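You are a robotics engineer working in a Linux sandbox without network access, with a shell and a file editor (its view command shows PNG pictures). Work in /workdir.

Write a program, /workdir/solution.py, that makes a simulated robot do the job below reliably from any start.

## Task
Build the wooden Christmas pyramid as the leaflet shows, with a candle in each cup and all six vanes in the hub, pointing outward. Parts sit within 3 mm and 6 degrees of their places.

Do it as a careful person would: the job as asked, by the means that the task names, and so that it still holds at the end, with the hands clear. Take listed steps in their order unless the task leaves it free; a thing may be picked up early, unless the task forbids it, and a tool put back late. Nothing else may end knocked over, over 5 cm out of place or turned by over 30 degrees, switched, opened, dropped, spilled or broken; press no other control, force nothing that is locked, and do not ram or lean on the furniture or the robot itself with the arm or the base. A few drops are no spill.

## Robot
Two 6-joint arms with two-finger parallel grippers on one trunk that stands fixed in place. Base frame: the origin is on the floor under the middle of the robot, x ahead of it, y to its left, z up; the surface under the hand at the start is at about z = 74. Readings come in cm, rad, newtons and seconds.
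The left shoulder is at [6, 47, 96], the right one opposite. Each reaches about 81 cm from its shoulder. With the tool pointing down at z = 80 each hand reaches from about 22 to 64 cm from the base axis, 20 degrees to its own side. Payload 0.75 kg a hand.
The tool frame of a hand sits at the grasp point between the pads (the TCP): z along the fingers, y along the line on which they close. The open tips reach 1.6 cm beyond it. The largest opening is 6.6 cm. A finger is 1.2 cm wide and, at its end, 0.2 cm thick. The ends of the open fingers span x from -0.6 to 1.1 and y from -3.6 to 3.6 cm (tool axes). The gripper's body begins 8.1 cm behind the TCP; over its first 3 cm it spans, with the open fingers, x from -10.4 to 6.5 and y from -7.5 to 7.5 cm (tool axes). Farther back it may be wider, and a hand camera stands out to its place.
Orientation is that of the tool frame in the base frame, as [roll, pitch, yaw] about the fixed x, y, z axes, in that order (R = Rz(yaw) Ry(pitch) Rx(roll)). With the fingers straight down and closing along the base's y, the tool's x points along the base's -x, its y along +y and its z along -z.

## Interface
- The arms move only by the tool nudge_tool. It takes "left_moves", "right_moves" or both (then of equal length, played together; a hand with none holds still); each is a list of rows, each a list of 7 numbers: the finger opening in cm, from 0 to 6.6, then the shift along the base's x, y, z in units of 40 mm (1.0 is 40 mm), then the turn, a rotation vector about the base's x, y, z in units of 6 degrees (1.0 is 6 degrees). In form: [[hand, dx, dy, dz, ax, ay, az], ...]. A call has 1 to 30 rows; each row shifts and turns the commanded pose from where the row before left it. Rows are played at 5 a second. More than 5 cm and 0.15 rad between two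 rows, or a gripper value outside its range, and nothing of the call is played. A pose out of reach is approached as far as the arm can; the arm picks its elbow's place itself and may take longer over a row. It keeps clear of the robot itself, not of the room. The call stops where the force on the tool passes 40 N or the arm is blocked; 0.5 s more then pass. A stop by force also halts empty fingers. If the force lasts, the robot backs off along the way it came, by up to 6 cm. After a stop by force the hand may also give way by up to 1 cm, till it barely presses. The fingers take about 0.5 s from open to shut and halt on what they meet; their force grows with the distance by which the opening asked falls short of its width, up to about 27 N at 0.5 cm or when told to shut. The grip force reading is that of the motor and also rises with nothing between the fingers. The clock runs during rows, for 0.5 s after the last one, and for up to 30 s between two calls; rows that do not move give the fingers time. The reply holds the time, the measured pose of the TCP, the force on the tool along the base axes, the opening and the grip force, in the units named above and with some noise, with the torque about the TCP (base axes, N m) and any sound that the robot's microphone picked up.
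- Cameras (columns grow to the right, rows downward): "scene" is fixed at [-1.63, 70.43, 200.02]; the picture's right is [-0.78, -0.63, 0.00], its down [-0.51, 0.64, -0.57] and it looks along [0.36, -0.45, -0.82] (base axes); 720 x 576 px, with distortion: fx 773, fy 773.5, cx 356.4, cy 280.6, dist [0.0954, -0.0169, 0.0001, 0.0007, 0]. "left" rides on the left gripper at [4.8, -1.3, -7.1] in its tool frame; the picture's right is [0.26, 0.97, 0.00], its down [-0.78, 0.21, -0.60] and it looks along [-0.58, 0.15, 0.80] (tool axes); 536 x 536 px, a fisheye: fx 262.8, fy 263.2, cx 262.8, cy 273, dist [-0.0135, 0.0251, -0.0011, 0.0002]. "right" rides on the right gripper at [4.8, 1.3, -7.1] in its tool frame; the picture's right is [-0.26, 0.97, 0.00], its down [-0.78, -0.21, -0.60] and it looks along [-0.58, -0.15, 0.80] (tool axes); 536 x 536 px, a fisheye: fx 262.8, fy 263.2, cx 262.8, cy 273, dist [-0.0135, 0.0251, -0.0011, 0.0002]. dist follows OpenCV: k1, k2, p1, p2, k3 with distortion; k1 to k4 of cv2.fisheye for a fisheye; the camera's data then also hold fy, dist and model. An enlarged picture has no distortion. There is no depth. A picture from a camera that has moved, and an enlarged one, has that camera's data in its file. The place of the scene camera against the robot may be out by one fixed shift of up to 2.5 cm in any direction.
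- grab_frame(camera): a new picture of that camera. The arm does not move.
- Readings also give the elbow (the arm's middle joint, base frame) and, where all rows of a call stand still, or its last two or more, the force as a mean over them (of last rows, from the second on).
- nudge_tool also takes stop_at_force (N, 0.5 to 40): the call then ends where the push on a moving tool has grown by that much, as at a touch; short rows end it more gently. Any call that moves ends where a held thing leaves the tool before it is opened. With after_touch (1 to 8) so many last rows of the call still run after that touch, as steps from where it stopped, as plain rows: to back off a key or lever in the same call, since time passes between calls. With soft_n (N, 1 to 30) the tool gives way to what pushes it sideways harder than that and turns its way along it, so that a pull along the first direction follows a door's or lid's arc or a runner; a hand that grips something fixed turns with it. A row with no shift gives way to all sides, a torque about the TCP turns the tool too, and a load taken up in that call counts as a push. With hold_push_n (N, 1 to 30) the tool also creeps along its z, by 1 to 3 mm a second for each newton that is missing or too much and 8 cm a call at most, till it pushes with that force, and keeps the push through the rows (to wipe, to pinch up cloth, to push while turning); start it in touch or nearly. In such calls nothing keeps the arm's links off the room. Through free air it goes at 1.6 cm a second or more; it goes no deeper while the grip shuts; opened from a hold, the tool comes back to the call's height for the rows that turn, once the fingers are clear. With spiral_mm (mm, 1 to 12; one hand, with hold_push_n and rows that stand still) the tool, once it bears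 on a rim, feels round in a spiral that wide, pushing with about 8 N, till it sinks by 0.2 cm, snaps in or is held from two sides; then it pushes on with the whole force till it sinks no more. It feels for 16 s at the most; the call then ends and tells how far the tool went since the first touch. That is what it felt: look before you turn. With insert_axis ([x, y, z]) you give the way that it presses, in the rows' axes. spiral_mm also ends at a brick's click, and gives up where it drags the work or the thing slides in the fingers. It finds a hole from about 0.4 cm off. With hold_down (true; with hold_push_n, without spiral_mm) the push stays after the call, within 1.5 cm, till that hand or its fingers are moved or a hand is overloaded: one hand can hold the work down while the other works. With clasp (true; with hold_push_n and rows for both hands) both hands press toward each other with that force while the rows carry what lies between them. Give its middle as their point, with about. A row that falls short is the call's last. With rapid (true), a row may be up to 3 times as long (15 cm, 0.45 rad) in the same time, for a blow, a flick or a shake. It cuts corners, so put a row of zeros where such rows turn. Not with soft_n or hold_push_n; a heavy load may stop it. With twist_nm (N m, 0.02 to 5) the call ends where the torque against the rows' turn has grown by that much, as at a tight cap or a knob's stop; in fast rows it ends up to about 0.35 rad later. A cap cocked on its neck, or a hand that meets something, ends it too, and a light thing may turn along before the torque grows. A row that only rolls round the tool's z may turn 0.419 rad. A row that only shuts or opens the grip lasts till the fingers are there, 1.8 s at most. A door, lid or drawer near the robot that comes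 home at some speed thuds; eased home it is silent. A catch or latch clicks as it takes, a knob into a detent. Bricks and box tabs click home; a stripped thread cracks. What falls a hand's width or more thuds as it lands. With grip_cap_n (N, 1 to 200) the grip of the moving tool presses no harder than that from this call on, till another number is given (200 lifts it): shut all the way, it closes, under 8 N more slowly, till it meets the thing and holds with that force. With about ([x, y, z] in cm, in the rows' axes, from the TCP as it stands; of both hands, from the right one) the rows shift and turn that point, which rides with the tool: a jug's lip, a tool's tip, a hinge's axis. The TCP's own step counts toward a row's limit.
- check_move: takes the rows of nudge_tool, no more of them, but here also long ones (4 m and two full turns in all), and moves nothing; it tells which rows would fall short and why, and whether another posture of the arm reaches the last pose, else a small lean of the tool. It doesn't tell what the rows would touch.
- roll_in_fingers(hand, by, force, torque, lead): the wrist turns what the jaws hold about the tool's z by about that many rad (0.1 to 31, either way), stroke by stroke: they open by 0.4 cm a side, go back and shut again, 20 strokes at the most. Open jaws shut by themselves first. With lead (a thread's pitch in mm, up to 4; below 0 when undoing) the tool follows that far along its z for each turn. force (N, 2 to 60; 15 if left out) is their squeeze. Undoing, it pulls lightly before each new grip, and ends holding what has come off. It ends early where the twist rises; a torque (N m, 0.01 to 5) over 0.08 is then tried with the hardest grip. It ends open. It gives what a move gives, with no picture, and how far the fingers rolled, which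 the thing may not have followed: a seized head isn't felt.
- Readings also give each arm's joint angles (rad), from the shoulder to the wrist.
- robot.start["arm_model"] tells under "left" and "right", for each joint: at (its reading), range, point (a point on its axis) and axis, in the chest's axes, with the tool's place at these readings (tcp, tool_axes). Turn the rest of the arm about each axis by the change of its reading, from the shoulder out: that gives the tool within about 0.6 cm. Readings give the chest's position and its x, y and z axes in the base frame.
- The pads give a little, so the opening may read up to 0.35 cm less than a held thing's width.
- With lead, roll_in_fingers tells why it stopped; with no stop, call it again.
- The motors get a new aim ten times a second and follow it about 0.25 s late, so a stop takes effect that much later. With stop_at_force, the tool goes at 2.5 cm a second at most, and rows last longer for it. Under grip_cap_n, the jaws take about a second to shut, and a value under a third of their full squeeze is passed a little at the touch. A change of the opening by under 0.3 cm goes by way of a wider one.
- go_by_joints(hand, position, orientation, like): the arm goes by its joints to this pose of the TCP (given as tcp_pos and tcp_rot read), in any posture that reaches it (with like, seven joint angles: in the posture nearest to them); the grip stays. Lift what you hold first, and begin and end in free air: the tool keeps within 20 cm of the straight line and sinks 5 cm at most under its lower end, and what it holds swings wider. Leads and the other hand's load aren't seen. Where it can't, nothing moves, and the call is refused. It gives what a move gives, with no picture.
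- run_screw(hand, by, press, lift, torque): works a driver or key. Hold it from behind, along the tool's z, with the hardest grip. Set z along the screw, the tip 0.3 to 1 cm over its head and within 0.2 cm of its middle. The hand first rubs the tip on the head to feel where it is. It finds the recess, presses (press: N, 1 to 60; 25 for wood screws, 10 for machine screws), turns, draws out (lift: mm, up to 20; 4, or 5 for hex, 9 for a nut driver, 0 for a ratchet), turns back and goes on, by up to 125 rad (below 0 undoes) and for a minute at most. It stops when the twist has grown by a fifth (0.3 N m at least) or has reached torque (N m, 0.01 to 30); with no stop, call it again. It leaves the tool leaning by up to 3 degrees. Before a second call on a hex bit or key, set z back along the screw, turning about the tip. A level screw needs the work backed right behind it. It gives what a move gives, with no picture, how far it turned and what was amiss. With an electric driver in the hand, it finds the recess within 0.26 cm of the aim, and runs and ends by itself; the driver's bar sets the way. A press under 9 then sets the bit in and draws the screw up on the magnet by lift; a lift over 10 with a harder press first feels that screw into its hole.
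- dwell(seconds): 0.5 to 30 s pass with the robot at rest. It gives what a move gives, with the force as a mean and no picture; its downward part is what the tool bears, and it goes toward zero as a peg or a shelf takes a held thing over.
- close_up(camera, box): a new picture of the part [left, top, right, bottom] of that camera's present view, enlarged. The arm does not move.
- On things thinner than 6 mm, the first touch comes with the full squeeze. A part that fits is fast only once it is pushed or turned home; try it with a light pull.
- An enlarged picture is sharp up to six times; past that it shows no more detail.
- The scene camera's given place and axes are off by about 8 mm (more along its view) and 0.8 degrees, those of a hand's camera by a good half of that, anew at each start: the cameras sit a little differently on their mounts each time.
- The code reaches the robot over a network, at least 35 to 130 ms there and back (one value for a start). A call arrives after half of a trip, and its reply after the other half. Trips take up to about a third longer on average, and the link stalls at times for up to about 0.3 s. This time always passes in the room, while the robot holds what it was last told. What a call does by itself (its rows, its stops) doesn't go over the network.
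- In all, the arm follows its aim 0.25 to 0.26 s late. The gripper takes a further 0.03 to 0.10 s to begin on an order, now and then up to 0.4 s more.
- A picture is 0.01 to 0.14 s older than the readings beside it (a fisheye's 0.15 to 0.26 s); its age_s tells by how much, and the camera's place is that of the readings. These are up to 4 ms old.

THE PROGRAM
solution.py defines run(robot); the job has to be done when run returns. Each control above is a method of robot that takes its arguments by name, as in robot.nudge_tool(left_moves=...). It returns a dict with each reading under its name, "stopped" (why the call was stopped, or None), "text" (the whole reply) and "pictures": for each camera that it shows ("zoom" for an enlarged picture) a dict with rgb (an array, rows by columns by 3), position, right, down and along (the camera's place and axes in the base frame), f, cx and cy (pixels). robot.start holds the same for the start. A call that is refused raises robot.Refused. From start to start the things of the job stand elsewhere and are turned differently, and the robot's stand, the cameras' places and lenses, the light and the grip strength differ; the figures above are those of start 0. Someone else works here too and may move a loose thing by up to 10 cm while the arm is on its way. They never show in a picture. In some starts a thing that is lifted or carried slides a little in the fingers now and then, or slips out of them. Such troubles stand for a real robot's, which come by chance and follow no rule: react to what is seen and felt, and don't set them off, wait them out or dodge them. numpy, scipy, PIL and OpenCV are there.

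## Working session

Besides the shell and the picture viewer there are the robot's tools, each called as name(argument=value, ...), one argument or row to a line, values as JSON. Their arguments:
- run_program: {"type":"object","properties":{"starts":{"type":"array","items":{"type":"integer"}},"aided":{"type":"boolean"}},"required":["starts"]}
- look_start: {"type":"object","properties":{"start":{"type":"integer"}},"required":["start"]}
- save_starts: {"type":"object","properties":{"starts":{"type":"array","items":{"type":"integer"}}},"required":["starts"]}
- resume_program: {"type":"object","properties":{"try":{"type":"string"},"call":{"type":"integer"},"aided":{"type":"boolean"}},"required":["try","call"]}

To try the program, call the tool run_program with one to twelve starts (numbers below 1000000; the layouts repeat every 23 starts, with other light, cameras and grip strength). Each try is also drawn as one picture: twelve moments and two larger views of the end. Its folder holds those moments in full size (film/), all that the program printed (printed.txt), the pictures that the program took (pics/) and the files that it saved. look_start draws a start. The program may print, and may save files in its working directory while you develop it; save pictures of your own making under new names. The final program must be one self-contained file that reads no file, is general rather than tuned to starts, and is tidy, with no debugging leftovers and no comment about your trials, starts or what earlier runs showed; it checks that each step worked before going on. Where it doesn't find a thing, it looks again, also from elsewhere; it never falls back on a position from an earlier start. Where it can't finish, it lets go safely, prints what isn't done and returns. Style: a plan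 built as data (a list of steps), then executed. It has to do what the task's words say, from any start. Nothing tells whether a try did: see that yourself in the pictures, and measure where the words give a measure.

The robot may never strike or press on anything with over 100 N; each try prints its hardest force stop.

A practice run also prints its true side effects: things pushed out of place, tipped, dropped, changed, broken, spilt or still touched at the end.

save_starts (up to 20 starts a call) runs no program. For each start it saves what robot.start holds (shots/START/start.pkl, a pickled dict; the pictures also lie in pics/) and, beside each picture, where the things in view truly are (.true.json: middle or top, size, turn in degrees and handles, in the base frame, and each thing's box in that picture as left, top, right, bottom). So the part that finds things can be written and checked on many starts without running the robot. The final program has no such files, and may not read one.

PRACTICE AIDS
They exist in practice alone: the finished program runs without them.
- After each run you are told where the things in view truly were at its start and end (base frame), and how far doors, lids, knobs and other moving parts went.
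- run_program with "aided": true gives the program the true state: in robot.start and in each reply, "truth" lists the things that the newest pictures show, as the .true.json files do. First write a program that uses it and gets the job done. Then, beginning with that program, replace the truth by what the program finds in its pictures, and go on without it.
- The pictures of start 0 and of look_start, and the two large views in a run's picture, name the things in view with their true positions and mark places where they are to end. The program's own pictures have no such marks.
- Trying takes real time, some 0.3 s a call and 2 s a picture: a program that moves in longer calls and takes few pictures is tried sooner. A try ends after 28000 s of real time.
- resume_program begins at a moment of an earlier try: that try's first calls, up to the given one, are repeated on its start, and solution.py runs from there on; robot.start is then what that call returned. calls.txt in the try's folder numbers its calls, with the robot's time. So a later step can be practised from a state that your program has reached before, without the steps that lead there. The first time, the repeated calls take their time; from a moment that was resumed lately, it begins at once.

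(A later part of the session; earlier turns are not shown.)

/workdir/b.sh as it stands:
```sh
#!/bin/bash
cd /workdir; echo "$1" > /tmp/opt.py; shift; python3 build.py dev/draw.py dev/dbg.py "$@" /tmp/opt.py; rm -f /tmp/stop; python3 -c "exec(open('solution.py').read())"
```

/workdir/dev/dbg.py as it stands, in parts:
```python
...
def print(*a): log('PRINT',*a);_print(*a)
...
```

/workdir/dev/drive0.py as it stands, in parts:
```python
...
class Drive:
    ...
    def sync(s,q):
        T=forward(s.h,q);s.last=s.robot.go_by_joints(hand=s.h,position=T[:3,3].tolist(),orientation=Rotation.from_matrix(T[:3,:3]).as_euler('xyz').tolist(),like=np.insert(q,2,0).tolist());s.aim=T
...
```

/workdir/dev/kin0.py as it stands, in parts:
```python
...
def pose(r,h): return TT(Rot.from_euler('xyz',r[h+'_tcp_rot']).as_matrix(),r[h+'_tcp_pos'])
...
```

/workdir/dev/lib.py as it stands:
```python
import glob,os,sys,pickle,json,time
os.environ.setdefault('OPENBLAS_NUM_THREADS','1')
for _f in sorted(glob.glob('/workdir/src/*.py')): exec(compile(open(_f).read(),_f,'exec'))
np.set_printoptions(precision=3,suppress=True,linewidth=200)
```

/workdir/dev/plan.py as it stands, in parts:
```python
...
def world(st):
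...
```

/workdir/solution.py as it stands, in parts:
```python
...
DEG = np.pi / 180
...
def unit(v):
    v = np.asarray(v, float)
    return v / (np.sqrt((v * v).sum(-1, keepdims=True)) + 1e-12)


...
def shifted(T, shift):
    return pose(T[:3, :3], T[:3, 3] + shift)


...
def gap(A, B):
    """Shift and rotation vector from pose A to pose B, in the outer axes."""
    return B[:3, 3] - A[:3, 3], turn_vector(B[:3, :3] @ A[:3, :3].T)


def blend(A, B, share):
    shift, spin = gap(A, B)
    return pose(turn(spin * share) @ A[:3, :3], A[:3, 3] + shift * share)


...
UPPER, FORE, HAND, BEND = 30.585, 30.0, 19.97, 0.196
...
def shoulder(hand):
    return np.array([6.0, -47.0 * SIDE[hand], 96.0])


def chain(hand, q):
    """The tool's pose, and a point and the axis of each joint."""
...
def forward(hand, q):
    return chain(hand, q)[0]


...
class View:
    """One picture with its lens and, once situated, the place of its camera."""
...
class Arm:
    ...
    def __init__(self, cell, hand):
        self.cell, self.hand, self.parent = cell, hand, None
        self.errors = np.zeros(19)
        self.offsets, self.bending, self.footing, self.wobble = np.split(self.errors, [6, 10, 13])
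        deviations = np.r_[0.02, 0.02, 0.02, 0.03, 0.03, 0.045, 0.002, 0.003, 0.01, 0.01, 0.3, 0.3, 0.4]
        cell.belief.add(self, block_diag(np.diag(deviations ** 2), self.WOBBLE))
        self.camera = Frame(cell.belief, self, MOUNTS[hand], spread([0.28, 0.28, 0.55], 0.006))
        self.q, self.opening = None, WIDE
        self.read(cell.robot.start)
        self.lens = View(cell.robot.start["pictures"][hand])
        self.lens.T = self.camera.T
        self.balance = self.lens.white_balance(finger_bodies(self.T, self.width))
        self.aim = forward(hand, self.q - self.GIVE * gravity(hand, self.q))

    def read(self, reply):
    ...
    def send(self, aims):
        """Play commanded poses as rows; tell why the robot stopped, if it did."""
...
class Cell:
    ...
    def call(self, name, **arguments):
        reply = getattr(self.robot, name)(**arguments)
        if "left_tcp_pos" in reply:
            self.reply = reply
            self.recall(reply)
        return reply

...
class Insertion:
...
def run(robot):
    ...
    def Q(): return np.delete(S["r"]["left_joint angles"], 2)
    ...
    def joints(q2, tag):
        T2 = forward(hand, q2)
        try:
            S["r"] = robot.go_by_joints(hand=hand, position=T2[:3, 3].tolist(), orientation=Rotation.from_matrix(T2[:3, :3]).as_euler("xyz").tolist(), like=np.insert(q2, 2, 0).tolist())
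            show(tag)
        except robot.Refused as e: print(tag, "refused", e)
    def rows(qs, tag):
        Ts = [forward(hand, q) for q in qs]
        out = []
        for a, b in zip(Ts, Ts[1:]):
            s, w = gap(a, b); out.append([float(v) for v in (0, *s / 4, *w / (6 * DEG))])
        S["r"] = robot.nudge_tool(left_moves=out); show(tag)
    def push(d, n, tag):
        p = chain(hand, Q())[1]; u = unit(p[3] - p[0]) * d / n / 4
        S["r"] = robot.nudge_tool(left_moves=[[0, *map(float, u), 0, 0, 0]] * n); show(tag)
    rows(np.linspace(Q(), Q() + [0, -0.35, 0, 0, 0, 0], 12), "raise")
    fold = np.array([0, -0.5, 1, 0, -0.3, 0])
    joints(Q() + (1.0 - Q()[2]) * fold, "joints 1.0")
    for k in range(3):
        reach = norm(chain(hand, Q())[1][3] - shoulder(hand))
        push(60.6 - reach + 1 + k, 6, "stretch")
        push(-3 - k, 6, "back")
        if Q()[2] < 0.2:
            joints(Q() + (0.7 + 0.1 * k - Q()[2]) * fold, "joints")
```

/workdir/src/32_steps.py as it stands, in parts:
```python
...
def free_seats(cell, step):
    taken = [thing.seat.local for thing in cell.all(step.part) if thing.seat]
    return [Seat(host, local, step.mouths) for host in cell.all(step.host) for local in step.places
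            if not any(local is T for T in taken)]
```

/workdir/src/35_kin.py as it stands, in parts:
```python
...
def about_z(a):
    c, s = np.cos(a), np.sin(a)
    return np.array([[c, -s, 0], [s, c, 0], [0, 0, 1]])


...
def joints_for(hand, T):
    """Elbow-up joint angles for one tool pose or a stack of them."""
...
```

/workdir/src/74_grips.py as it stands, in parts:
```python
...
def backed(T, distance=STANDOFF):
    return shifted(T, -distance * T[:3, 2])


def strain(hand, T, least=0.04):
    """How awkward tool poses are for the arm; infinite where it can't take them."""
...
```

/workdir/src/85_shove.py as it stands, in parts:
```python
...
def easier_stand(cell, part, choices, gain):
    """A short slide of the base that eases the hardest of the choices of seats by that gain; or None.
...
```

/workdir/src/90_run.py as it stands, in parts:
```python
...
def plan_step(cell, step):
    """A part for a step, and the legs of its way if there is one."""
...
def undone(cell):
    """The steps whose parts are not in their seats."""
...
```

```bash
cd /workdir && python3 - <<'EOF'
s=open('solution.py').read()
a=s.index('    joints(Q() + (1.0 - Q()[2]) * fold, "joints 1.0")')
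s=s[:a]+'''    q0 = Q()
    for e in (0.7, 1.3, 1.6, 2.0):
        T2 = forward(hand, q0 + (e - q0[2]) * fold)
        sft, w = gap(forward(hand, Q()), T2)
        print(robot.check_move(left_moves=[[float(v) for v in (0, *sft / 4, *w / (6 * DEG))]])["text"][:400])
        joints(q0 + (e - q0[2]) * fold, f"joints {e}")
        print(S["r"]["text"].splitlines()[-3:], T2[:3, 3])
        if Q()[2] > 0.3: break
'''
open('solution.py','w').write(s)
EOF
python3 -c "import solution"
```

```text
(no output)
```

resume_program(
  try="041_start329",
  call=470,
)

```text
start 329: the program ran to its end; ended at 707 s after 9 calls; force stops 0; side effects: pyr bridge is still touched; picture: runs/045_start329/film.png
truly, at the start (base frame, cm): pyramid base middle [55.8, 2.8, 83.0], turned -89.0 degrees; small red candle middle [33.7, 35.2, 78.1], turned -78.0 degrees; small red candle middle [34.5, 31.3, 78.1], turned -78.0 degrees; small red candle middle [35.4, 27.4, 78.1], turned -78.0 degrees; small red candle middle [36.3, 23.5, 78.1], turned -78.0 degrees; carousel spindle middle [49.2, 41.8, 83.9], turned 141.0 degrees; turned fir middle [32.1, 9.8, 78.0], turned -159.0 degrees; red crossbar middle [65.3, 31.5, 74.6], turned -134.0 degrees; fan hub middle [58.2, -18.2, 76.6], turned -53.0 degrees; fan vane middle [35.0, -7.7, 75.0], turned 133.0 degrees; fan vane middle [44.4, -19.7, 75.0], turned 97.0 degrees; fan vane middle [43.0, -49.1, 75.0], turned -2.0 degrees; fan vane middle [41.2, -31.5, 76.6], turned 0.0 degrees; fan vane middle [62.8, -33.8, 75.0], turned 109.0 degrees; fan vane middle [37.5, -43.3, 76.0], turned 0.0 degrees; candle block middle [35.0, 29.4, 75.0], turned -78.0 degrees
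truly, at the end (base frame, cm): pyramid base middle [52.3, 1.9, 83.0], turned -102.0 degrees; small red candle middle [57.4, -5.8, 79.8], turned -136.0 degrees; small red candle middle [47.3, 9.6, 79.8], turned -58.0 degrees; small red candle middle [60.1, 6.9, 79.8], turned -72.0 degrees; small red candle middle [44.6, -3.2, 79.8], turned 106.0 degrees; carousel spindle middle [52.4, 1.8, 86.1], turned 32.0 degrees; turned fir middle [52.4, 1.8, 82.6], turned -34.0 degrees; red crossbar middle [46.4, 5.9, 112.8], turned 83.0 degrees; fan hub middle [58.2, -18.2, 76.6], turned -53.0 degrees; fan vane middle [35.0, -7.7, 75.0], turned 133.0 degrees; fan vane middle [44.4, -19.7, 75.0], turned 97.0 degrees; fan vane middle [43.0, -49.1, 75.0], turned -2.0 degrees; fan vane middle [41.2, -31.5, 76.6], turned 0.0 degrees; fan vane middle [62.8, -33.8, 75.0], turned 109.0 degrees; fan vane middle [37.5, -43.3, 76.0], turned 0.0 degrees; vane block middle [37.0, -29.0, 75.3], turned -90.0 degrees
raise 701.8 [0.457, 0.831, 0.0, 0.037, 0.81, 1.663, -1.073] [50.33, 9.11, 119.53] None []
every row is in reach
joints 0.7 702.8 [0.457, 0.846, 0.0, 0.033, 0.813, 1.751, -0.838] [49.36, 9.72, 117.88] None []
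['right_elbow: [15.77, -27.58, 117.42]', 'chest position: [0.02, 0.01, 96.01]', 'chest axes: [[1.0, 0.0, 0.0], [0.0, 1.0, 0.0], [0.0, 0.0, 1.0]]'] [ 48.56371419  10.04427428 118.37940142]
every row is in reach
joints 1.3 704.3 [0.459, 0.85, 0.0, 0.033, 0.805, 1.841, -0.744] [48.29, 10.67, 116.69] None []
['right_elbow: [15.77, -27.58, 117.42]', 'chest position: [0.02, 0.01, 96.01]', 'chest axes: [[1.0, 0.0, 0.0], [0.0, 1.0, 0.0], [0.0, 0.0, 1.0]]'] [ 43.20452548  13.24571026 113.58961027]
every row is in reach
joints 1.6 705.5 [0.469, 0.859, 0.0, 0.031, 0.792, 1.916, -0.688] [47.19, 11.14, 115.47] None []
['right_elbow: [15.68, -27.41, 117.52]', 'chest position: [0.02, 0.01, 96.01]', 'chest axes: [[1.0, 0.0, 0.0], [0.0, 1.0, 0.0], [0.0, 0.0, 1.0]]'] [ 39.24217559  15.66630104 109.96749016]
every row is in reach
joints 2.0 706.8 [0.469, 0.859, 0.0, 0.031, 0.792, 1.918, -0.688] [47.17, 11.16, 115.44] None []
['right_elbow: [15.82, -27.41, 117.3]', 'chest position: [0.02, 0.01, 96.01]', 'chest axes: [[1.0, 0.0, 0.0], [0.0, 1.0, 0.0], [0.0, 0.0, 1.0]]'] [ 32.7413899   19.68041453 104.04375483]
```

```bash
cd /workdir && python3 - <<'EOF'
s=open('solution.py').read()
a=s.index('    rows(np.linspace(Q(), Q() + [0, -0.35')
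s=s[:a]+'''    cell = Cell(robot); arm = cell.arms["left"]; arm.opening = 0
    def unlock(rise, extra, n):
        q = arm.q + (BEND - arm.q[2]) * np.array([0, -0.5, 1, 0, 0, 0])
        out = unit(chain(hand, q)[1][3] - shoulder(hand))
        high = shifted(forward(hand, q - [0, rise, 0, 0, 0, 0]), extra * out)
        low = shifted(forward(hand, q), -1.5 * out)
        print(arm.send([blend(arm.aim, high, k / 6) for k in range(1, 7)] + [high] * 2), arm.q.round(3))
        print(arm.send([blend(high, low, k / n) for k in range(1, n + 1)] + [low]), rise, extra, n, arm.q.round(3))
    def lock():
        q = arm.q + (BEND - arm.q[2]) * np.array([0, -0.5, 1, 0, 0, 0])
        out = unit(chain(hand, q)[1][3] - shoulder(hand))
        a = shifted(forward(hand, q), 1.5 * out); b = shifted(forward(hand, q - [0, .15, 0, 0, 0, 0]), -1 * out); c = shifted(forward(hand, q), -1 * out)
        arm.send([blend(arm.aim, a, k / 6) for k in range(1, 7)] + [a] * 3 + [blend(a, b, k / 5) for k in range(1, 6)] + [blend(b, c, k / 8) for k in range(1, 9)])
        print("lock", arm.q.round(3))
    for rise, extra, n in ((0.12, 1.5, 5), (0.12, 1.0, 5), (0.08, 1.0, 5), (0.08, 0.5, 4), (0.12, 0.5, 5), (0.12, 0, 5), (0.2, 1.5, 5)):
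        unlock(rise, extra, n)
        if arm.q[2] > 0.2: lock()
'''
s=s.replace('''        self.lens = View(cell.robot.start["pictures"][hand])''','''        self.lens = View(cell.robot.grab_frame(camera=hand)["pictures"][hand])''')
open('solution.py','w').write(s)
EOF
python3 -c "import solution"
```

```text
(no output)
```

resume_program(
  try="041_start329",
  call=470,
)

```text
start 329: the program ran to its end; ended at 727 s after 16 calls; force stops 0; side effects: pyr bridge is still touched; picture: runs/046_start329/film.png
truly, at the start (base frame, cm): pyramid base middle [55.8, 2.8, 83.0], turned -89.0 degrees; small red candle middle [33.7, 35.2, 78.1], turned -78.0 degrees; small red candle middle [34.5, 31.3, 78.1], turned -78.0 degrees; small red candle middle [35.4, 27.4, 78.1], turned -78.0 degrees; small red candle middle [36.3, 23.5, 78.1], turned -78.0 degrees; carousel spindle middle [49.2, 41.8, 83.9], turned 141.0 degrees; turned fir middle [32.1, 9.8, 78.0], turned -159.0 degrees; red crossbar middle [65.3, 31.5, 74.6], turned -134.0 degrees; fan hub middle [58.2, -18.2, 76.6], turned -53.0 degrees; fan vane middle [35.0, -7.7, 75.0], turned 133.0 degrees; fan vane middle [44.4, -19.7, 75.0], turned 97.0 degrees; fan vane middle [43.0, -49.1, 75.0], turned -2.0 degrees; fan vane middle [41.2, -31.5, 76.6], turned 0.0 degrees; fan vane middle [62.8, -33.8, 75.0], turned 109.0 degrees; fan vane middle [37.5, -43.3, 76.0], turned 0.0 degrees; candle block middle [35.0, 29.4, 75.0], turned -78.0 degrees
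truly, at the end (base frame, cm): pyramid base middle [52.3, 1.9, 83.0], turned -102.0 degrees; small red candle middle [57.4, -5.8, 79.8], turned -136.0 degrees; small red candle middle [47.3, 9.6, 79.8], turned -58.0 degrees; small red candle middle [60.1, 6.9, 79.8], turned -72.0 degrees; small red candle middle [44.6, -3.2, 79.8], turned 106.0 degrees; carousel spindle middle [52.4, 1.8, 86.1], turned 32.0 degrees; turned fir middle [52.4, 1.8, 82.6], turned -34.0 degrees; red crossbar middle [44.3, 7.3, 106.5], turned 76.0 degrees; fan hub middle [58.2, -18.2, 76.6], turned -53.0 degrees; fan vane middle [35.0, -7.7, 75.0], turned 133.0 degrees; fan vane middle [44.4, -19.7, 75.0], turned 97.0 degrees; fan vane middle [43.0, -49.1, 75.0], turned -2.0 degrees; fan vane middle [41.2, -31.5, 76.6], turned 0.0 degrees; fan vane middle [62.8, -33.8, 75.0], turned 109.0 degrees; fan vane middle [37.5, -43.3, 76.0], turned 0.0 degrees; vane block middle [37.0, -29.0, 75.3], turned -90.0 degrees
None [ 0.456  1.103  0.035  0.81   1.68  -1.019]
None 0.12 1.5 5 [ 0.458  1.109  0.033  0.81   1.711 -1.011]
None [ 0.46   1.063  0.035  0.798  1.74  -0.96 ]
None 0.12 1.0 5 [ 0.461  1.084  0.033  0.798  1.767 -0.96 ]
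None [ 0.467  1.079  0.033  0.782  1.791 -0.915]
None 0.08 1.0 5 [ 0.467  1.079  0.033  0.782  1.809 -0.909]
None [ 0.474  1.068  0.033  0.764  1.852 -0.855]
None 0.08 0.5 4 [ 0.475  1.067  0.033  0.764  1.861 -0.853]
None [ 0.485  1.009  0.035  0.744  1.909 -0.803]
None 0.12 0.5 5 [ 0.486  1.018  0.033  0.744  1.923 -0.801]
None [ 0.496  0.962  0.035  0.73   1.985 -0.75 ]
None 0.12 0 5 [ 0.496  0.979  0.033  0.728  1.998 -0.749]
None [ 0.504  0.838  0.035  0.71   2.03  -0.702]
None 0.2 1.5 5 [ 0.509  0.932  0.028  0.71   2.076 -0.695]
```

```bash
cd /workdir && python3 - <<'EOF'
s=open('solution.py').read()
s=s.replace('''    def unlock(rise, extra, n):
''','''    def sync():
        cell.call("go_by_joints", hand=hand, position=list(cell.reply[hand + "_tcp_pos"]), orientation=list(cell.reply[hand + "_tcp_rot"]))
        arm.aim = forward(hand, arm.q - arm.GIVE * arm.load)
    def unlock(rise, extra, n):
        sync()
''')
open('solution.py','w').write(s)
EOF
python3 -c "import solution"
```

```text
(no output)
```

resume_program(
  try="041_start329",
  call=470,
)

```text
start 329: the program crashed; ended at 724 s after 20 calls; force stops 0; side effects: pyr bridge is still touched; pyr candle1 is still touched; picture: runs/047_start329/film.png
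truly, at the start (base frame, cm): pyramid base middle [55.8, 2.8, 83.0], turned -89.0 degrees; small red candle middle [33.7, 35.2, 78.1], turned -78.0 degrees; small red candle middle [34.5, 31.3, 78.1], turned -78.0 degrees; small red candle middle [35.4, 27.4, 78.1], turned -78.0 degrees; small red candle middle [36.3, 23.5, 78.1], turned -78.0 degrees; carousel spindle middle [49.2, 41.8, 83.9], turned 141.0 degrees; turned fir middle [32.1, 9.8, 78.0], turned -159.0 degrees; red crossbar middle [65.3, 31.5, 74.6], turned -134.0 degrees; fan hub middle [58.2, -18.2, 76.6], turned -53.0 degrees; fan vane middle [35.0, -7.7, 75.0], turned 133.0 degrees; fan vane middle [44.4, -19.7, 75.0], turned 97.0 degrees; fan vane middle [43.0, -49.1, 75.0], turned -2.0 degrees; fan vane middle [41.2, -31.5, 76.6], turned 0.0 degrees; fan vane middle [62.8, -33.8, 75.0], turned 109.0 degrees; fan vane middle [37.5, -43.3, 76.0], turned 0.0 degrees; candle block middle [35.0, 29.4, 75.0], turned -78.0 degrees
truly, at the end (base frame, cm): pyramid base middle [57.6, -0.5, 83.0], turned -120.0 degrees; small red candle middle [60.0, -9.4, 79.8], turned -155.0 degrees; small red candle middle [55.1, 8.3, 79.8], turned -82.0 degrees; small red candle middle [66.5, 1.8, 79.8], turned -92.0 degrees; small red candle middle [48.8, -2.9, 79.8], turned 87.0 degrees; carousel spindle middle [58.5, -0.9, 86.1], turned 9.0 degrees; turned fir middle [58.2, -0.8, 82.6], turned -68.0 degrees; red crossbar middle [56.9, 3.8, 81.8], turned 73.0 degrees; fan hub middle [58.2, -18.2, 76.6], turned -53.0 degrees; fan vane middle [35.0, -7.7, 75.0], turned 133.0 degrees; fan vane middle [44.4, -19.7, 75.0], turned 97.0 degrees; fan vane middle [43.0, -49.1, 75.0], turned -2.0 degrees; fan vane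 middle [41.2, -31.5, 76.6], turned 0.0 degrees; fan vane middle [62.8, -33.8, 75.0], turned 109.0 degrees; fan vane middle [37.5, -43.3, 76.0], turned 0.0 degrees; spindle block middle [52.0, 32.0, 75.0], turned -90.0 degrees
None [ 0.455  1.071  0.202  0.81   1.632 -1.11 ]
None 0.12 1.5 5 [ 0.455  1.235  0.017  0.827  1.744 -1.044]
None [ 0.455  1.172  0.141  0.817  1.73  -1.056]
None 0.12 1.0 5 [ 0.462  1.248  0.035  0.789  1.805 -1.   ]
None [ 0.457  1.19   0.18   0.775  1.778 -1.031]
None 0.08 1.0 5 [ 0.457  0.996  0.747  0.754  1.56  -1.244]
lock [ 0.454  1.203  0.422  0.738  1.511 -1.281]
None [ 0.45   1.192  0.337  0.726  1.482 -1.299]
None 0.08 0.5 4 [ 0.443  1.12   0.705  0.77   1.32  -1.429]
lock [ 0.45   1.221  0.538  0.759  1.332 -1.445]
None [ 0.452  1.201  0.403  0.749  1.291 -1.485]
None 0.12 0.5 5 [ 0.437  1.149  0.672  0.85   1.147 -1.597]
Traceback (most recent call last):
  File "solution.py", line 2509, in run
    if arm.q[2] > 0.2: lock()
                       ~~~~^^
  File "solution.py", line 2505, in lock
    arm.send([blend(arm.aim, a, k / 6) for k in range(1, 7)] + [a] * 3 + [blend(a, b, k / 5) for k in range(1, 6)] + [blend(b, c, k / 8) for k in range(1, 9)])
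    ~~~~~~~~^^^^^^^^^^^^^^^^^^^^^^^^^^^^^^^^^^^^^^^^^^^^^^^^^^^^^^^^^^^^^^^^^^^^^^^^^^^^^^^^^^^^^^^^^^^^^^^^^^^^^^^^^^^^^^^^^^^^^^^^^^^^^^^^^^^^^^^^^^^^^^^^^^^
  File "solution.py", line 962, in send
    raise Setback(f"the {self.hand} arm fell short")
<run_path>.Setback: the left arm fell short
```

```bash
cd /workdir && cp bak/solution_040.py solution.py && md5sum solution.py && python3 - <<'EOF'
L=[l.split() for l in open('runs/041_start330/calls.txt')]
for a,b in zip(L,L[1:]):
    d=float(b[1])-float(a[1])
    if d>11: print(a,b,round(d,1))
EOF
cat src/76_transfer.py; cat dev/stress.py
```

```text
e23dfb6ba25bbef37251162a19fd841d  solution.py
['40', '65.8', 's', 'grab_frame'] ['41', '85.3', 's', 'nudge_tool'] 19.5
['884', '1256.9', 's', 'close_up'] ['885', '1269.6', 's', 'nudge_tool'] 12.7
# ---------------------------------------------------------------- from where a part is to its seat

Leg = namedtuple("Leg", "action arm grip tool target")
LIFT = 3.5
ON_TABLE, IN_AIR = ([26, -45, TABLE], [58, 45, TABLE]), ([28, -22, 83], [50, 22, 100])


def free_spots(cell, thing, low, high, margin, count):
    """Random points in a box, if possible with that margin to the other things and well inside the table's edge."""
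    spots = RANDOM.uniform(low, high, (20 * count, 3))
    rooms = [shape.beyond(unplace(T, spots)) for shape, T in cell.bodies([thing])]
    rooms += [norm(spots - snag, axis=1) - 6 for snag in cell.snags] + [cell.inland(spots) - max(7 - margin, 1)]
    return spots[np.argsort(-np.min(rooms, axis=0, initial=margin), kind="stable")[:count]]


class Transfer:
    """The cheapest chain of grips that takes a part to a seat, by way of the table or the other hand."""

    def __init__(self, cell, thing, seats):
        self.cell, self.thing, self.seats, self.found = cell, thing, seats, {}
        self.holds = [(arm, grip) for arm in cell.arms.values() for grip in GRIPS[thing.kind]]
        if thing.grip:
            self.holds.append((thing.parent, thing.grip._replace(T=inverse(thing.local))))
        fellows = cell.all("vane") if thing.kind == "vane" else [thing]
        self.spaces = {(arm, seating): Space(arm, fellows if seating else [thing], False)
                       for arm in cell.arms.values() for seating in (False, True)}
        self.turns, self.skewed = SYMMETRIES[thing.kind], np.array([is_turned(grip.skew) for _, grip in self.holds])
        self.own = np.array([grip.cost + sum(1.5 for hand, T in thing.failures if hand is arm and apart(T, grip.T) < 7)
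                             for arm, grip in self.holds])
        self.places = {"pick": [thing.T], "seat": [seat.T for seat in seats]}
        self.lifts = {"pick": LIFT, "lay": LIFT, "pass": 0, "seat": seats[0].mouths[0] + 1}
        self.options = {action: self.strains(action, places) for action, places in self.places.items()}
        self.options["seat"] += [[1.5 * bool(seat.spin) + 0.5 * abs(seat.spin)] for seat in seats]
        self.costs = {"pick": self.options["pick"].min((1, 2)) + self.own,
                      "seat": self.options["seat"].min((1, 2)) + [grip.seating for _, grip in self.holds]}
        if thing.parent or apart(thing.T, on_table(thing.shape, thing.T, 1)) > 3:
            self.costs["pick"][self.skewed] = np.inf
        if thing.grip:
            self.costs["pick"] = np.r_[np.full(len(self.holds) - 1, np.inf), 0]
            self.costs["seat"][-1] += self.own[-1] - thing.grip.cost
            self.found["pick", (len(self.holds) - 1,)], self.own[-1] = None, np.inf

    def tools(self, action, grip, places):
        """The tool's pose for each place and symmetry of the part."""
        extra = {"pick": grip.skew, "lay": grip.slant}.get(action, np.eye(4))
        tools = np.array(places)[:, None] @ (self.turns @ grip.T @ extra)
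        if action == "lay":
            tools[..., 2, 3] -= headroom([(self.thing.shape, tools[0, 0] @ inverse(grip.T))])
        return tools

    def strains(self, action, places):
        """For each hold, place and symmetry: the worst strain at the grip, behind it and above it."""
        rows, lift = [], self.lifts[action]
        for arm, grip in self.holds:
            tools = self.tools(action, grip, places)
            poses = [tools, tools @ pose(p=-STANDOFF * Z)] + ([pose(p=lift * Z) @ tools] if lift else [])
            rows.append(strain(arm.hand, np.array(poses)).max(0))
        return np.array(rows, np.float32)

    def add_stopovers(self):
        """Free places on the table and in the air where the grip can be changed."""
        cell, thing, shape = self.cell, self.thing, self.thing.shape
        few, rest = len(self.turns) > 2, shape.rests[0]
        radius = norm((place(rest, shape.corners) - place(rest, shape.middle))[:, :2], axis=1).max()
        rest = shifted(rest, -place(rest, shape.middle) * [1, 1, 0])
        self.places["lay"] = [pose(about_z(RANDOM.uniform(0, 2 * np.pi)), spot * [1, 1, 0]) @ rest for spot in
                              free_spots(cell, thing, *ON_TABLE, radius + 2.5, 70 if few else 200)]
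        self.places["pass"] = [pose(Rotation.from_quat(RANDOM.normal(size=4)).as_matrix(), spot) @ pose(p=-shape.middle)
                               for spot in free_spots(cell, thing, *IN_AIR, radius + 3, 60 if few else 700)]
        self.options.update({action: self.strains(action, self.places[action]) for action in ("lay", "pass")})
        self.options["again"] = self.strains("pick", self.places["lay"])
        stands = thing.kind != "spindle"
        for action, then, price in (("lay", "again", 2.0 if stands else np.inf), ("pass", "pass", 2.5)):
            giving, taking = self.options[action].min(2), self.options[then].min(2)
            self.costs[action] = np.array([(row + taking).min(1) for row in giving]) + self.own + price
        hands = np.array([arm.hand for arm, _ in self.holds])
        points = np.array([place(grip.T, [PINCH, -9 * Z]) for _, grip in self.holds])
        roomy = np.any([(norm(place(T, points) - points[:, None], axis=3) > [2.1, 10]).all(2) for T in self.turns], 0)
        self.costs["pass"][(hands == hands[:, None]) | ~roomy | self.skewed] = np.inf

    def squeeze(self, action, arm, grip, tool):
        """The cost of coming near other things while gripping or letting go there."""
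        path, room = [(backed(tool, d), grip.gape) for d in (0, 1.5, STANDOFF)], 1.0 if self.lifts[action] else 3.0
        wanted = room
        for T, opening in path + [(shifted(tool, z * Z), grip.width) for z in np.arange(self.lifts[action], 1, -2.5)]:
            room = self.spaces[arm, action == "seat"].room(T, opening, limit=room)
            if room < 0.08 + (wanted - 1) / 2:
                return np.inf
        return 2 * (1 - room / wanted) ** 2

    def best(self, action, hold, places, strains):
        """The cheapest of a hold's options at these places, as cost and leg."""
        (arm, grip), best = self.holds[hold], (np.inf, None)
        tools = self.tools(action, grip, places)
        for m, s in zip(*np.unravel_index(np.argsort(strains, axis=None), strains.shape)):
            if strains[m, s] < best[0] - 0.1:
                cost = strains[m, s] + self.squeeze(action, arm, grip, tools[m, s])
                if cost < best[0]:
                    best = cost, Leg(action, arm, grip, tools[m, s], self.seats[m] if action == "seat" else None)
        return best

    def examine(self, action, holds):
        """Check one link of a chain for collisions; give what that adds to its cost, and its leg."""
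        first, places = self.options[action][holds[0]], self.places[action]
        if len(holds) == 1:
            cost, leg = self.best(action, holds[0], places, first)
            return cost - first.min(), leg
        second, (other, grip) = self.options["again" if action == "lay" else action][holds[1]], self.holds[holds[1]]
        both, best, then = first.min(1) + second.min(1), (np.inf, None), "pick" if action == "lay" else action
        for m in np.argsort(both)[:12]:
            if both[m] < best[0] - 1:
                cost, leg = self.best(action, holds[0], places[m:m + 1], first[m:m + 1])
                strains = second[m] + cost
                for s in np.flatnonzero(np.isfinite(strains)) if action == "pass" else ():
                    taker = arm_bodies(other.hand, places[m] @ self.turns[s] @ grip.T, grip.gape)
                    room = clearance(arm_bodies(leg.arm.hand, leg.tool, leg.grip.gape), taker, 2.5)
                    strains[s] += 2.5 - room if room > 1.0 else np.inf
                    if room < 0 and len(self.turns) == 1:
                        return np.inf, None
                cost, taking = self.best(then, holds[1], places[m:m + 1], strains[None])
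                if cost < best[0]:
                    best = cost, leg._replace(target=taking)
        return best[0] - both.min(), best[1]

    def seating(self):
        """The easiest grip at the seat, as cost and leg."""
        best, costs = (np.inf, None), self.costs["seat"]
        for k in np.argsort(costs):
            if costs[k] < best[0] - 0.1:
                extra, leg = self.examine("seat", (k,))
                best = min(best, (costs[k] + extra, leg), key=lambda option: option[0])
        return best

    def cheapest(self):
        """The cost and the links of the cheapest chain with two stopovers at the most."""
        totals, chains = self.costs["pick"], [[("pick", (k,))] for k in range(len(self.holds))]
        actions, best = [action for action in ("lay", "pass") if action in self.costs], (np.inf, [])
        for _ in range(3 if actions else 1):
            k = int((totals + self.costs["seat"]).argmin())
            best = min(best, (totals[k] + self.costs["seat"][k], chains[k] + [("seat", (k,))]), key=lambda v: v[0])
            if actions:
                onward = np.vstack([totals[:, None] + self.costs[action] for action in actions])
                ways, origins = np.divmod(onward.argmin(0), len(totals))
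                totals = onward.min(0)
                chains = [chains[i] + [(actions[w], (int(i), k))] for k, (w, i) in enumerate(zip(ways, origins))]
        return best

    def solve(self):
        """The legs of the best chain that is free of collisions; none if there is no such chain."""
        for _ in range(600):
            cost, chain = self.cheapest()
            link = next((link for link in chain[-1:] + chain if link not in self.found), None)
            if cost > 3.5 and "lay" not in self.costs:
                self.add_stopovers()
            elif link:
                extra, self.found[link] = self.examine(*link)
                self.costs[link[0]][link[1]] += extra
            else:
                return [self.found[link] for link in chain if self.found[link]]
        return []


import sys;ARGS=sys.argv[1:]
__name__='x';exec(open('/workdir/dev/plan.py').read())
def shove(arm,tools,thing): out.append(f"shove{(tools[-1][:3,3]-tools[0][:3,3])[:2].round()}")
def look_for(*a): pass
def sight(*a): pass
def disturb(cell,t,rng):
    others=[o.body for o in cell.things if t not in o.stack]
    for _ in range(200):
        s=about_z(rng.uniform(0,7))[:,0]*rng.uniform(5,10);m=t.middle*[1,1,0]
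        T=pose(about_z(rng.uniform(-.6,.6)),m+s)@pose(p=-m)@t.T
        if clearance([(t.shape,T)],others,2)>1 and cell.inland(place(T,t.shape.corners)).min()>0: t.local=T;t.origin=T;return s
def go(cell,until):
    for n in range(40):
        if not undone(cell): return True
        step=undone(cell)[0]
        if step.part==until: return True
        t,legs=plan_step(cell,step);seats=free_seats(cell,step)
        st_=easier_stand(cell,t,[[s] for s in seats],0.6) if step.part=='candle' else None if legs else easier_stand(cell,t,[seats],10)
        if st_ is not None: st_=st_[3];B=cell.kit[0];B.nudges+=1;out.append('slide%s%.0f'%(gap(B.T,st_)[0][:2].round(),gap(B.T,st_)[1][2]/DEG));B.local=st_;continue
        h=legs and legs[-1].target.spin
        try:
            if h: out.append('turn');turn_hub(cell,legs[-1].target.host,np.clip(h,-1.3,1.3));continue
            if not legs:
                if t.parent: raise Lost(t)
                rake(cell,t);continue
        except Setback:
            out.append('!'+t.kind)
            if out[-4:]==out[-1:]*4: return False
            continue
        out.append(t.kind[:1]+str(len(legs)))
        s=legs[-1].target;t.parent,t.local,t.seat=s.host,s.local,s
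kind,until,seed0,n=ARGS[0],ARGS[1],int(ARGS[2]),int(ARGS[3])
for seed in range(seed0,seed0+n):
    rng=np.random.default_rng(seed);cell=world(str(103+seed%23));t=cell.all(kind);out=[];t0=time.time()
    if len(cell.things)<19: continue
    s=disturb(cell,t[0],rng);at=t[0].middle[:2].round()
    ok=go(cell,until);print(seed,'ok' if ok else 'FAIL',at,'%.0fs'%(time.time()-t0),*out,flush=True)
```

```bash
cd /workdir && cat dev/plan.py | head -60; nproc; cat > dev/appr.py <<'EOF'
import sys;ARGS=sys.argv[1:]
__name__='x';exec(open('/workdir/dev/plan.py').read())
def check(arm,goal,tag):
    c=[shifted(goal, 9 * unit(Z - back * goal[:3, 2])) for back in (0.6, 0, 2, 9)]
    st=[strain(arm.hand,np.array([blend(goal,a,s) for s in (.3,.6,1)])).max() for a in c]
    N[0]+=1
    if min(st)==np.inf: print('  ',seed,tag,arm.hand,'goal q',joints_for(arm.hand,goal).round(2),'above q',joints_for(arm.hand,c[0]).round(2),flush=True)
N=[0]
def go(cell):
    for n in range(40):
        if not undone(cell): return True
        step=undone(cell)[0]
        t,legs=plan_step(cell,step);seats=free_seats(cell,step)
        st_=easier_stand(cell,t,[[s] for s in seats],0.6) if step.part=='candle' else None if legs else easier_stand(cell,t,[seats],10)
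        if st_ is not None: st_=st_[3];B=cell.kit[0];B.nudges+=1;B.local=st_;continue
        if not legs: return False
        h=legs[-1].target.spin
        if h: H=legs[-1].target.host;H.local=H.local@pose(about_z(h));continue
        for l in legs:
            if l.action=='pick': check(l.arm,backed(l.tool),t.kind+' pick')
            elif l.action=='seat': check(l.arm,shifted(l.tool,(l.target.mouths[0]+2)*Z),t.kind+' seat')
            else: check(l.target.arm,backed(l.target.tool),t.kind+' '+l.action)
        s=legs[-1].target;t.parent,t.local,t.seat=s.host,s.local,s
for seed in range(int(ARGS[0]),int(ARGS[1])):
    cell=world(str(103+seed%23))
    if len(cell.things)<19: continue
    print(seed,go(cell),N,flush=True)
EOF
for a in 0 6 12 18; do (OMP_NUM_THREADS=1 timeout 560 python3 dev/appr.py $a $((a+6)) > /tmp/appr$a.txt 2>&1 &) ; done; sleep 400; cat /tmp/appr*.txt
```

```text
exec(open('/workdir/dev/lib.py').read())
class Fake:
    def __init__(s,start): s.start=start
def gname(t,l):
    return f"{l.action[:3]}{l.arm.hand[0].upper()}{l.grip.width}/{angle(l.tool[:3,2],-Z)/DEG:.0f}{'^' if l.tool[2,0]>0.1 else ''}"+('~%.0f'%(norm(turn_vector(l.grip.skew[:3,:3]))/DEG) if l.action=='pick' and l.grip.skew.trace()<3.99 else '')
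def world(st):
    if '_' in st:
        g={};exec(open('/workdir/dev/ld.py').read(),g);c=g["load"](st,min(int(f[:-4]) for f in os.listdir("/workdir/runs/%s/s"%st.replace("_","_start"))))
        pickle.dump(([(t.kind,t.T) for t in c.things],c.table),open(f'/workdir/dev/world{st.split("_")[1]}.pkl','wb'));st=st.split('_')[1]
    W,table=pickle.load(open(f'/workdir/dev/world{st}.pkl','rb'))
    cell=Cell(Fake(pickle.load(open('/workdir/shots/0/start.pkl','rb'))));cell.table=table
    for k,T in W:
        t=next(t for t in cell.kit if t.kind==k and not t.found);t.local=T;t.found=True;t.origin=T
    return cell
if __name__=='__main__':
  def shove(arm,tools,thing): out.append(f"shove{arm.hand[0].upper()}/{angle(tools[0][:3,2],-Z)/DEG:.0f} {(tools[-1][:3,3]-tools[0][:3,3])[:2].round()}")
  def look_for(*a): pass
  def sight(*a): pass
  for st in sys.argv[1:]:
    cell=world(st);t0=time.time();b=cell.all('base')[0].T;out=[]
    for n in range(30):
        if not undone(cell): break
        step=undone(cell)[0];t,legs=plan_step(cell,step)
        st_=easier_stand(cell,t,[[s] for s in free_seats(cell,step)],0.6) if step.part=='candle' else None
        if st_ is not None: st_=st_[3];B=cell.kit[0];B.nudges+=1;out.append('slide %s %.0f'%(gap(B.T,st_)[0][:2].round(),gap(B.T,st_)[1][2]/DEG));B.local=st_;continue
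        if os.environ.get('C') and step.part!='candle': break
        h=legs and legs[-1].target.spin
        if h: out.append('turn %.0f'%(h/DEG));turn_hub(cell,legs[-1].target.host,np.clip(h,-1.3,1.3));continue
        if not legs:
            try: rake(cell,t);continue
            except Lost: out.append('!!NO RAKE '+t.kind);break
        out.append(f"{t.kind[:3]} "+' '.join(gname(t,l) for l in legs))
        s=legs[-1].target;t.parent,t.local,t.seat=s.host,s.local,s
    print(st,len(undone(cell)),'%.0fs'%(time.time()-t0),' | '.join(out))
2
   0 vane pass left goal q [0.32 0.34 1.37 0.52 1.8  1.94] above q [0.28 0.4  0.98 0.58 2.1  2.08]
0 True [36]
   1 vane seat left goal q [ 0.82  0.66  0.77 -0.04  1.37  0.12] above q [ 0.82  0.8   0.2  -0.04  1.8   0.1 ]
   1 vane seat left goal q [ 0.8   0.65  0.78  0.    1.36 -0.  ] above q [0.8 0.8 0.2 0.  1.8 0. ]
   1 vane seat left goal q [ 0.8   0.65  0.78  0.    1.36 -0.  ] above q [0.8 0.8 0.2 0.  1.8 0. ]
   1 vane seat left goal q [ 0.8   0.65  0.78  0.    1.36 -0.  ] above q [0.8 0.8 0.2 0.  1.8 0. ]
   1 vane seat left goal q [ 0.8   0.65  0.78  0.    1.36 -0.  ] above q [0.8 0.8 0.2 0.  1.8 0. ]
   1 vane seat left goal q [ 0.8   0.65  0.78  0.    1.36 -0.  ] above q [0.8 0.8 0.2 0.  1.8 0. ]
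1 True [72]
   2 vane pass left goal q [0.42 0.41 1.26 0.38 1.77 2.35] above q [0.4  0.48 0.84 0.42 2.1  2.47]
2 True [107]
   3 spindle seat left goal q [ 0.8   0.29  1.01 -0.01  1.58  0.04] above q [ 0.81  0.57  0.2  -0.01  2.11  0.03]
   3 vane seat left goal q [ 0.88  0.46  1.06  0.    1.62 -1.46] above q [ 0.88  0.59  0.52  0.    2.02 -1.46]
   3 vane seat left goal q [0.76 0.61 0.81 0.   1.72 0.52] above q [0.76 0.79 0.2  0.   2.16 0.52]
   3 vane pick right goal q [0.6  1.01 1.04 0.43 1.9  0.51] above q [0.57 0.99 0.77 0.47 2.16 0.62]
3 True [140]
   4 spindle seat left goal q [ 0.67  0.53  0.71  0.06  1.39 -0.12] above q [ 0.66  0.65  0.2   0.07  1.78 -0.1 ]
   4 vane seat left goal q [ 0.75  0.65  0.75 -0.08  1.59  0.47] above q [ 0.75  0.79  0.2  -0.09  2.    0.44]
   4 vane seat left goal q [ 0.69  0.61  0.82  0.    1.54 -0.  ] above q [0.69 0.78 0.2  0.   1.99 0.  ]
   4 vane seat left goal q [0.45 0.66 0.82 0.5  1.51 1.86] above q [0.42 0.84 0.2  0.54 1.91 2.06]
   4 vane seat left goal q [ 0.69  0.61  0.82  0.    1.54 -0.  ] above q [0.69 0.78 0.2  0.   1.99 0.  ]
4 True [174]
   5 spindle seat left goal q [ 0.8   0.49  0.77 -0.01  1.35  0.02] above q [ 0.8   0.64  0.2  -0.01  1.78  0.02]
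   5 vane seat left goal q [ 0.84  0.6   0.84 -0.05  1.53  0.31] above q [ 0.84  0.78  0.2  -0.06  1.99  0.29]
   5 vane seat left goal q [ 0.8   0.58  0.87 -0.    1.51  0.  ] above q [ 0.8   0.78  0.2  -0.    1.99 -0.  ]
   5 vane seat left goal q [ 0.98  0.71  0.69 -0.33  1.62 -1.95] above q [ 1.    0.82  0.2  -0.36  1.99 -2.06]
5 True [206]
   12 crossbar seat left goal q [0.49 0.78 0.69 0.61 1.49 1.85] above q [0.45 0.89 0.2  0.63 1.83 2.05]
   12 vane seat left goal q [ 1.01  0.73  0.76 -0.67  1.47 -1.81] above q [ 1.05  0.88  0.2  -0.7   1.82 -2.05]
12 True [34]
14 False [46]
   15 vane seat left goal q [ 0.77  0.67  0.76 -0.27  1.5  -2.23] above q [ 0.79  0.81  0.2  -0.29  1.91 -2.34]
   15 vane seat left goal q [0.39 0.76 0.64 0.5  1.57 1.91] above q [0.36 0.85 0.2  0.54 1.9  2.06]
15 True [84]
   16 crossbar seat left goal q [0.65 0.7  0.76 0.33 1.41 2.23] above q [0.63 0.84 0.2  0.34 1.82 2.35]
   16 vane seat left goal q [0.52 0.76 0.71 0.68 1.49 1.82] above q [0.48 0.88 0.2  0.71 1.82 2.04]
16 True [119]
17 True [156]
   18 crossbar seat left goal q [ 0.56  0.6   0.89  0.15  1.51 -0.82] above q [ 0.55  0.81  0.2   0.17  1.99 -0.75]
   18 vane seat left goal q [0.55 0.57 0.89 0.13 1.56 2.32] above q [0.54 0.78 0.2  0.15 2.04 2.37]
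   18 vane seat left goal q [0.46 0.61 0.86 0.33 1.55 1.92] above q [0.44 0.8  0.2  0.37 2.   2.06]
   18 vane pick right goal q [ 0.65  1.11  0.8   0.55  1.95 -2.47] above q [ 0.62  1.21  0.33  0.67  2.28 -2.25]
18 True [36]
   19 vane seat left goal q [ 0.78  0.66  0.77 -0.03  1.37  0.08] above q [ 0.78  0.8   0.2  -0.03  1.8   0.07]
   19 vane seat left goal q [0.5  0.81 0.63 0.66 1.47 1.9 ] above q [0.46 0.89 0.2  0.68 1.77 2.09]
   19 vane seat left goal q [ 0.77  0.66  0.77  0.    1.37 -0.  ] above q [0.77 0.8  0.2  0.   1.8  0.  ]
   19 vane seat left goal q [ 0.77  0.66  0.77  0.    1.37 -0.  ] above q [0.77 0.8  0.2  0.   1.8  0.  ]
19 True [73]
20 True [109]
21 False [122]
   22 vane seat left goal q [ 0.45  0.72  0.71  0.47  1.48 -1.1 ] above q [ 0.42  0.84  0.2   0.49  1.84 -0.94]
   22 vane pick right goal q [ 0.35  0.99  1.05  0.29  1.95 -2.8 ] above q [ 0.33  0.98  0.76  0.33  2.24 -2.71]
22 True [158]
23 True [194]
   7 vane seat right goal q [0.54 0.72 0.71 0.45 1.44 2.1 ] above q [0.51 0.84 0.2  0.47 1.81 2.26]
   7 vane seat right goal q [0.47 0.85 0.55 0.67 1.54 1.87] above q [0.43 0.89 0.2  0.7  1.81 2.04]
7 True [35]
8 True [69]
9 True [104]
11 True [140]
```

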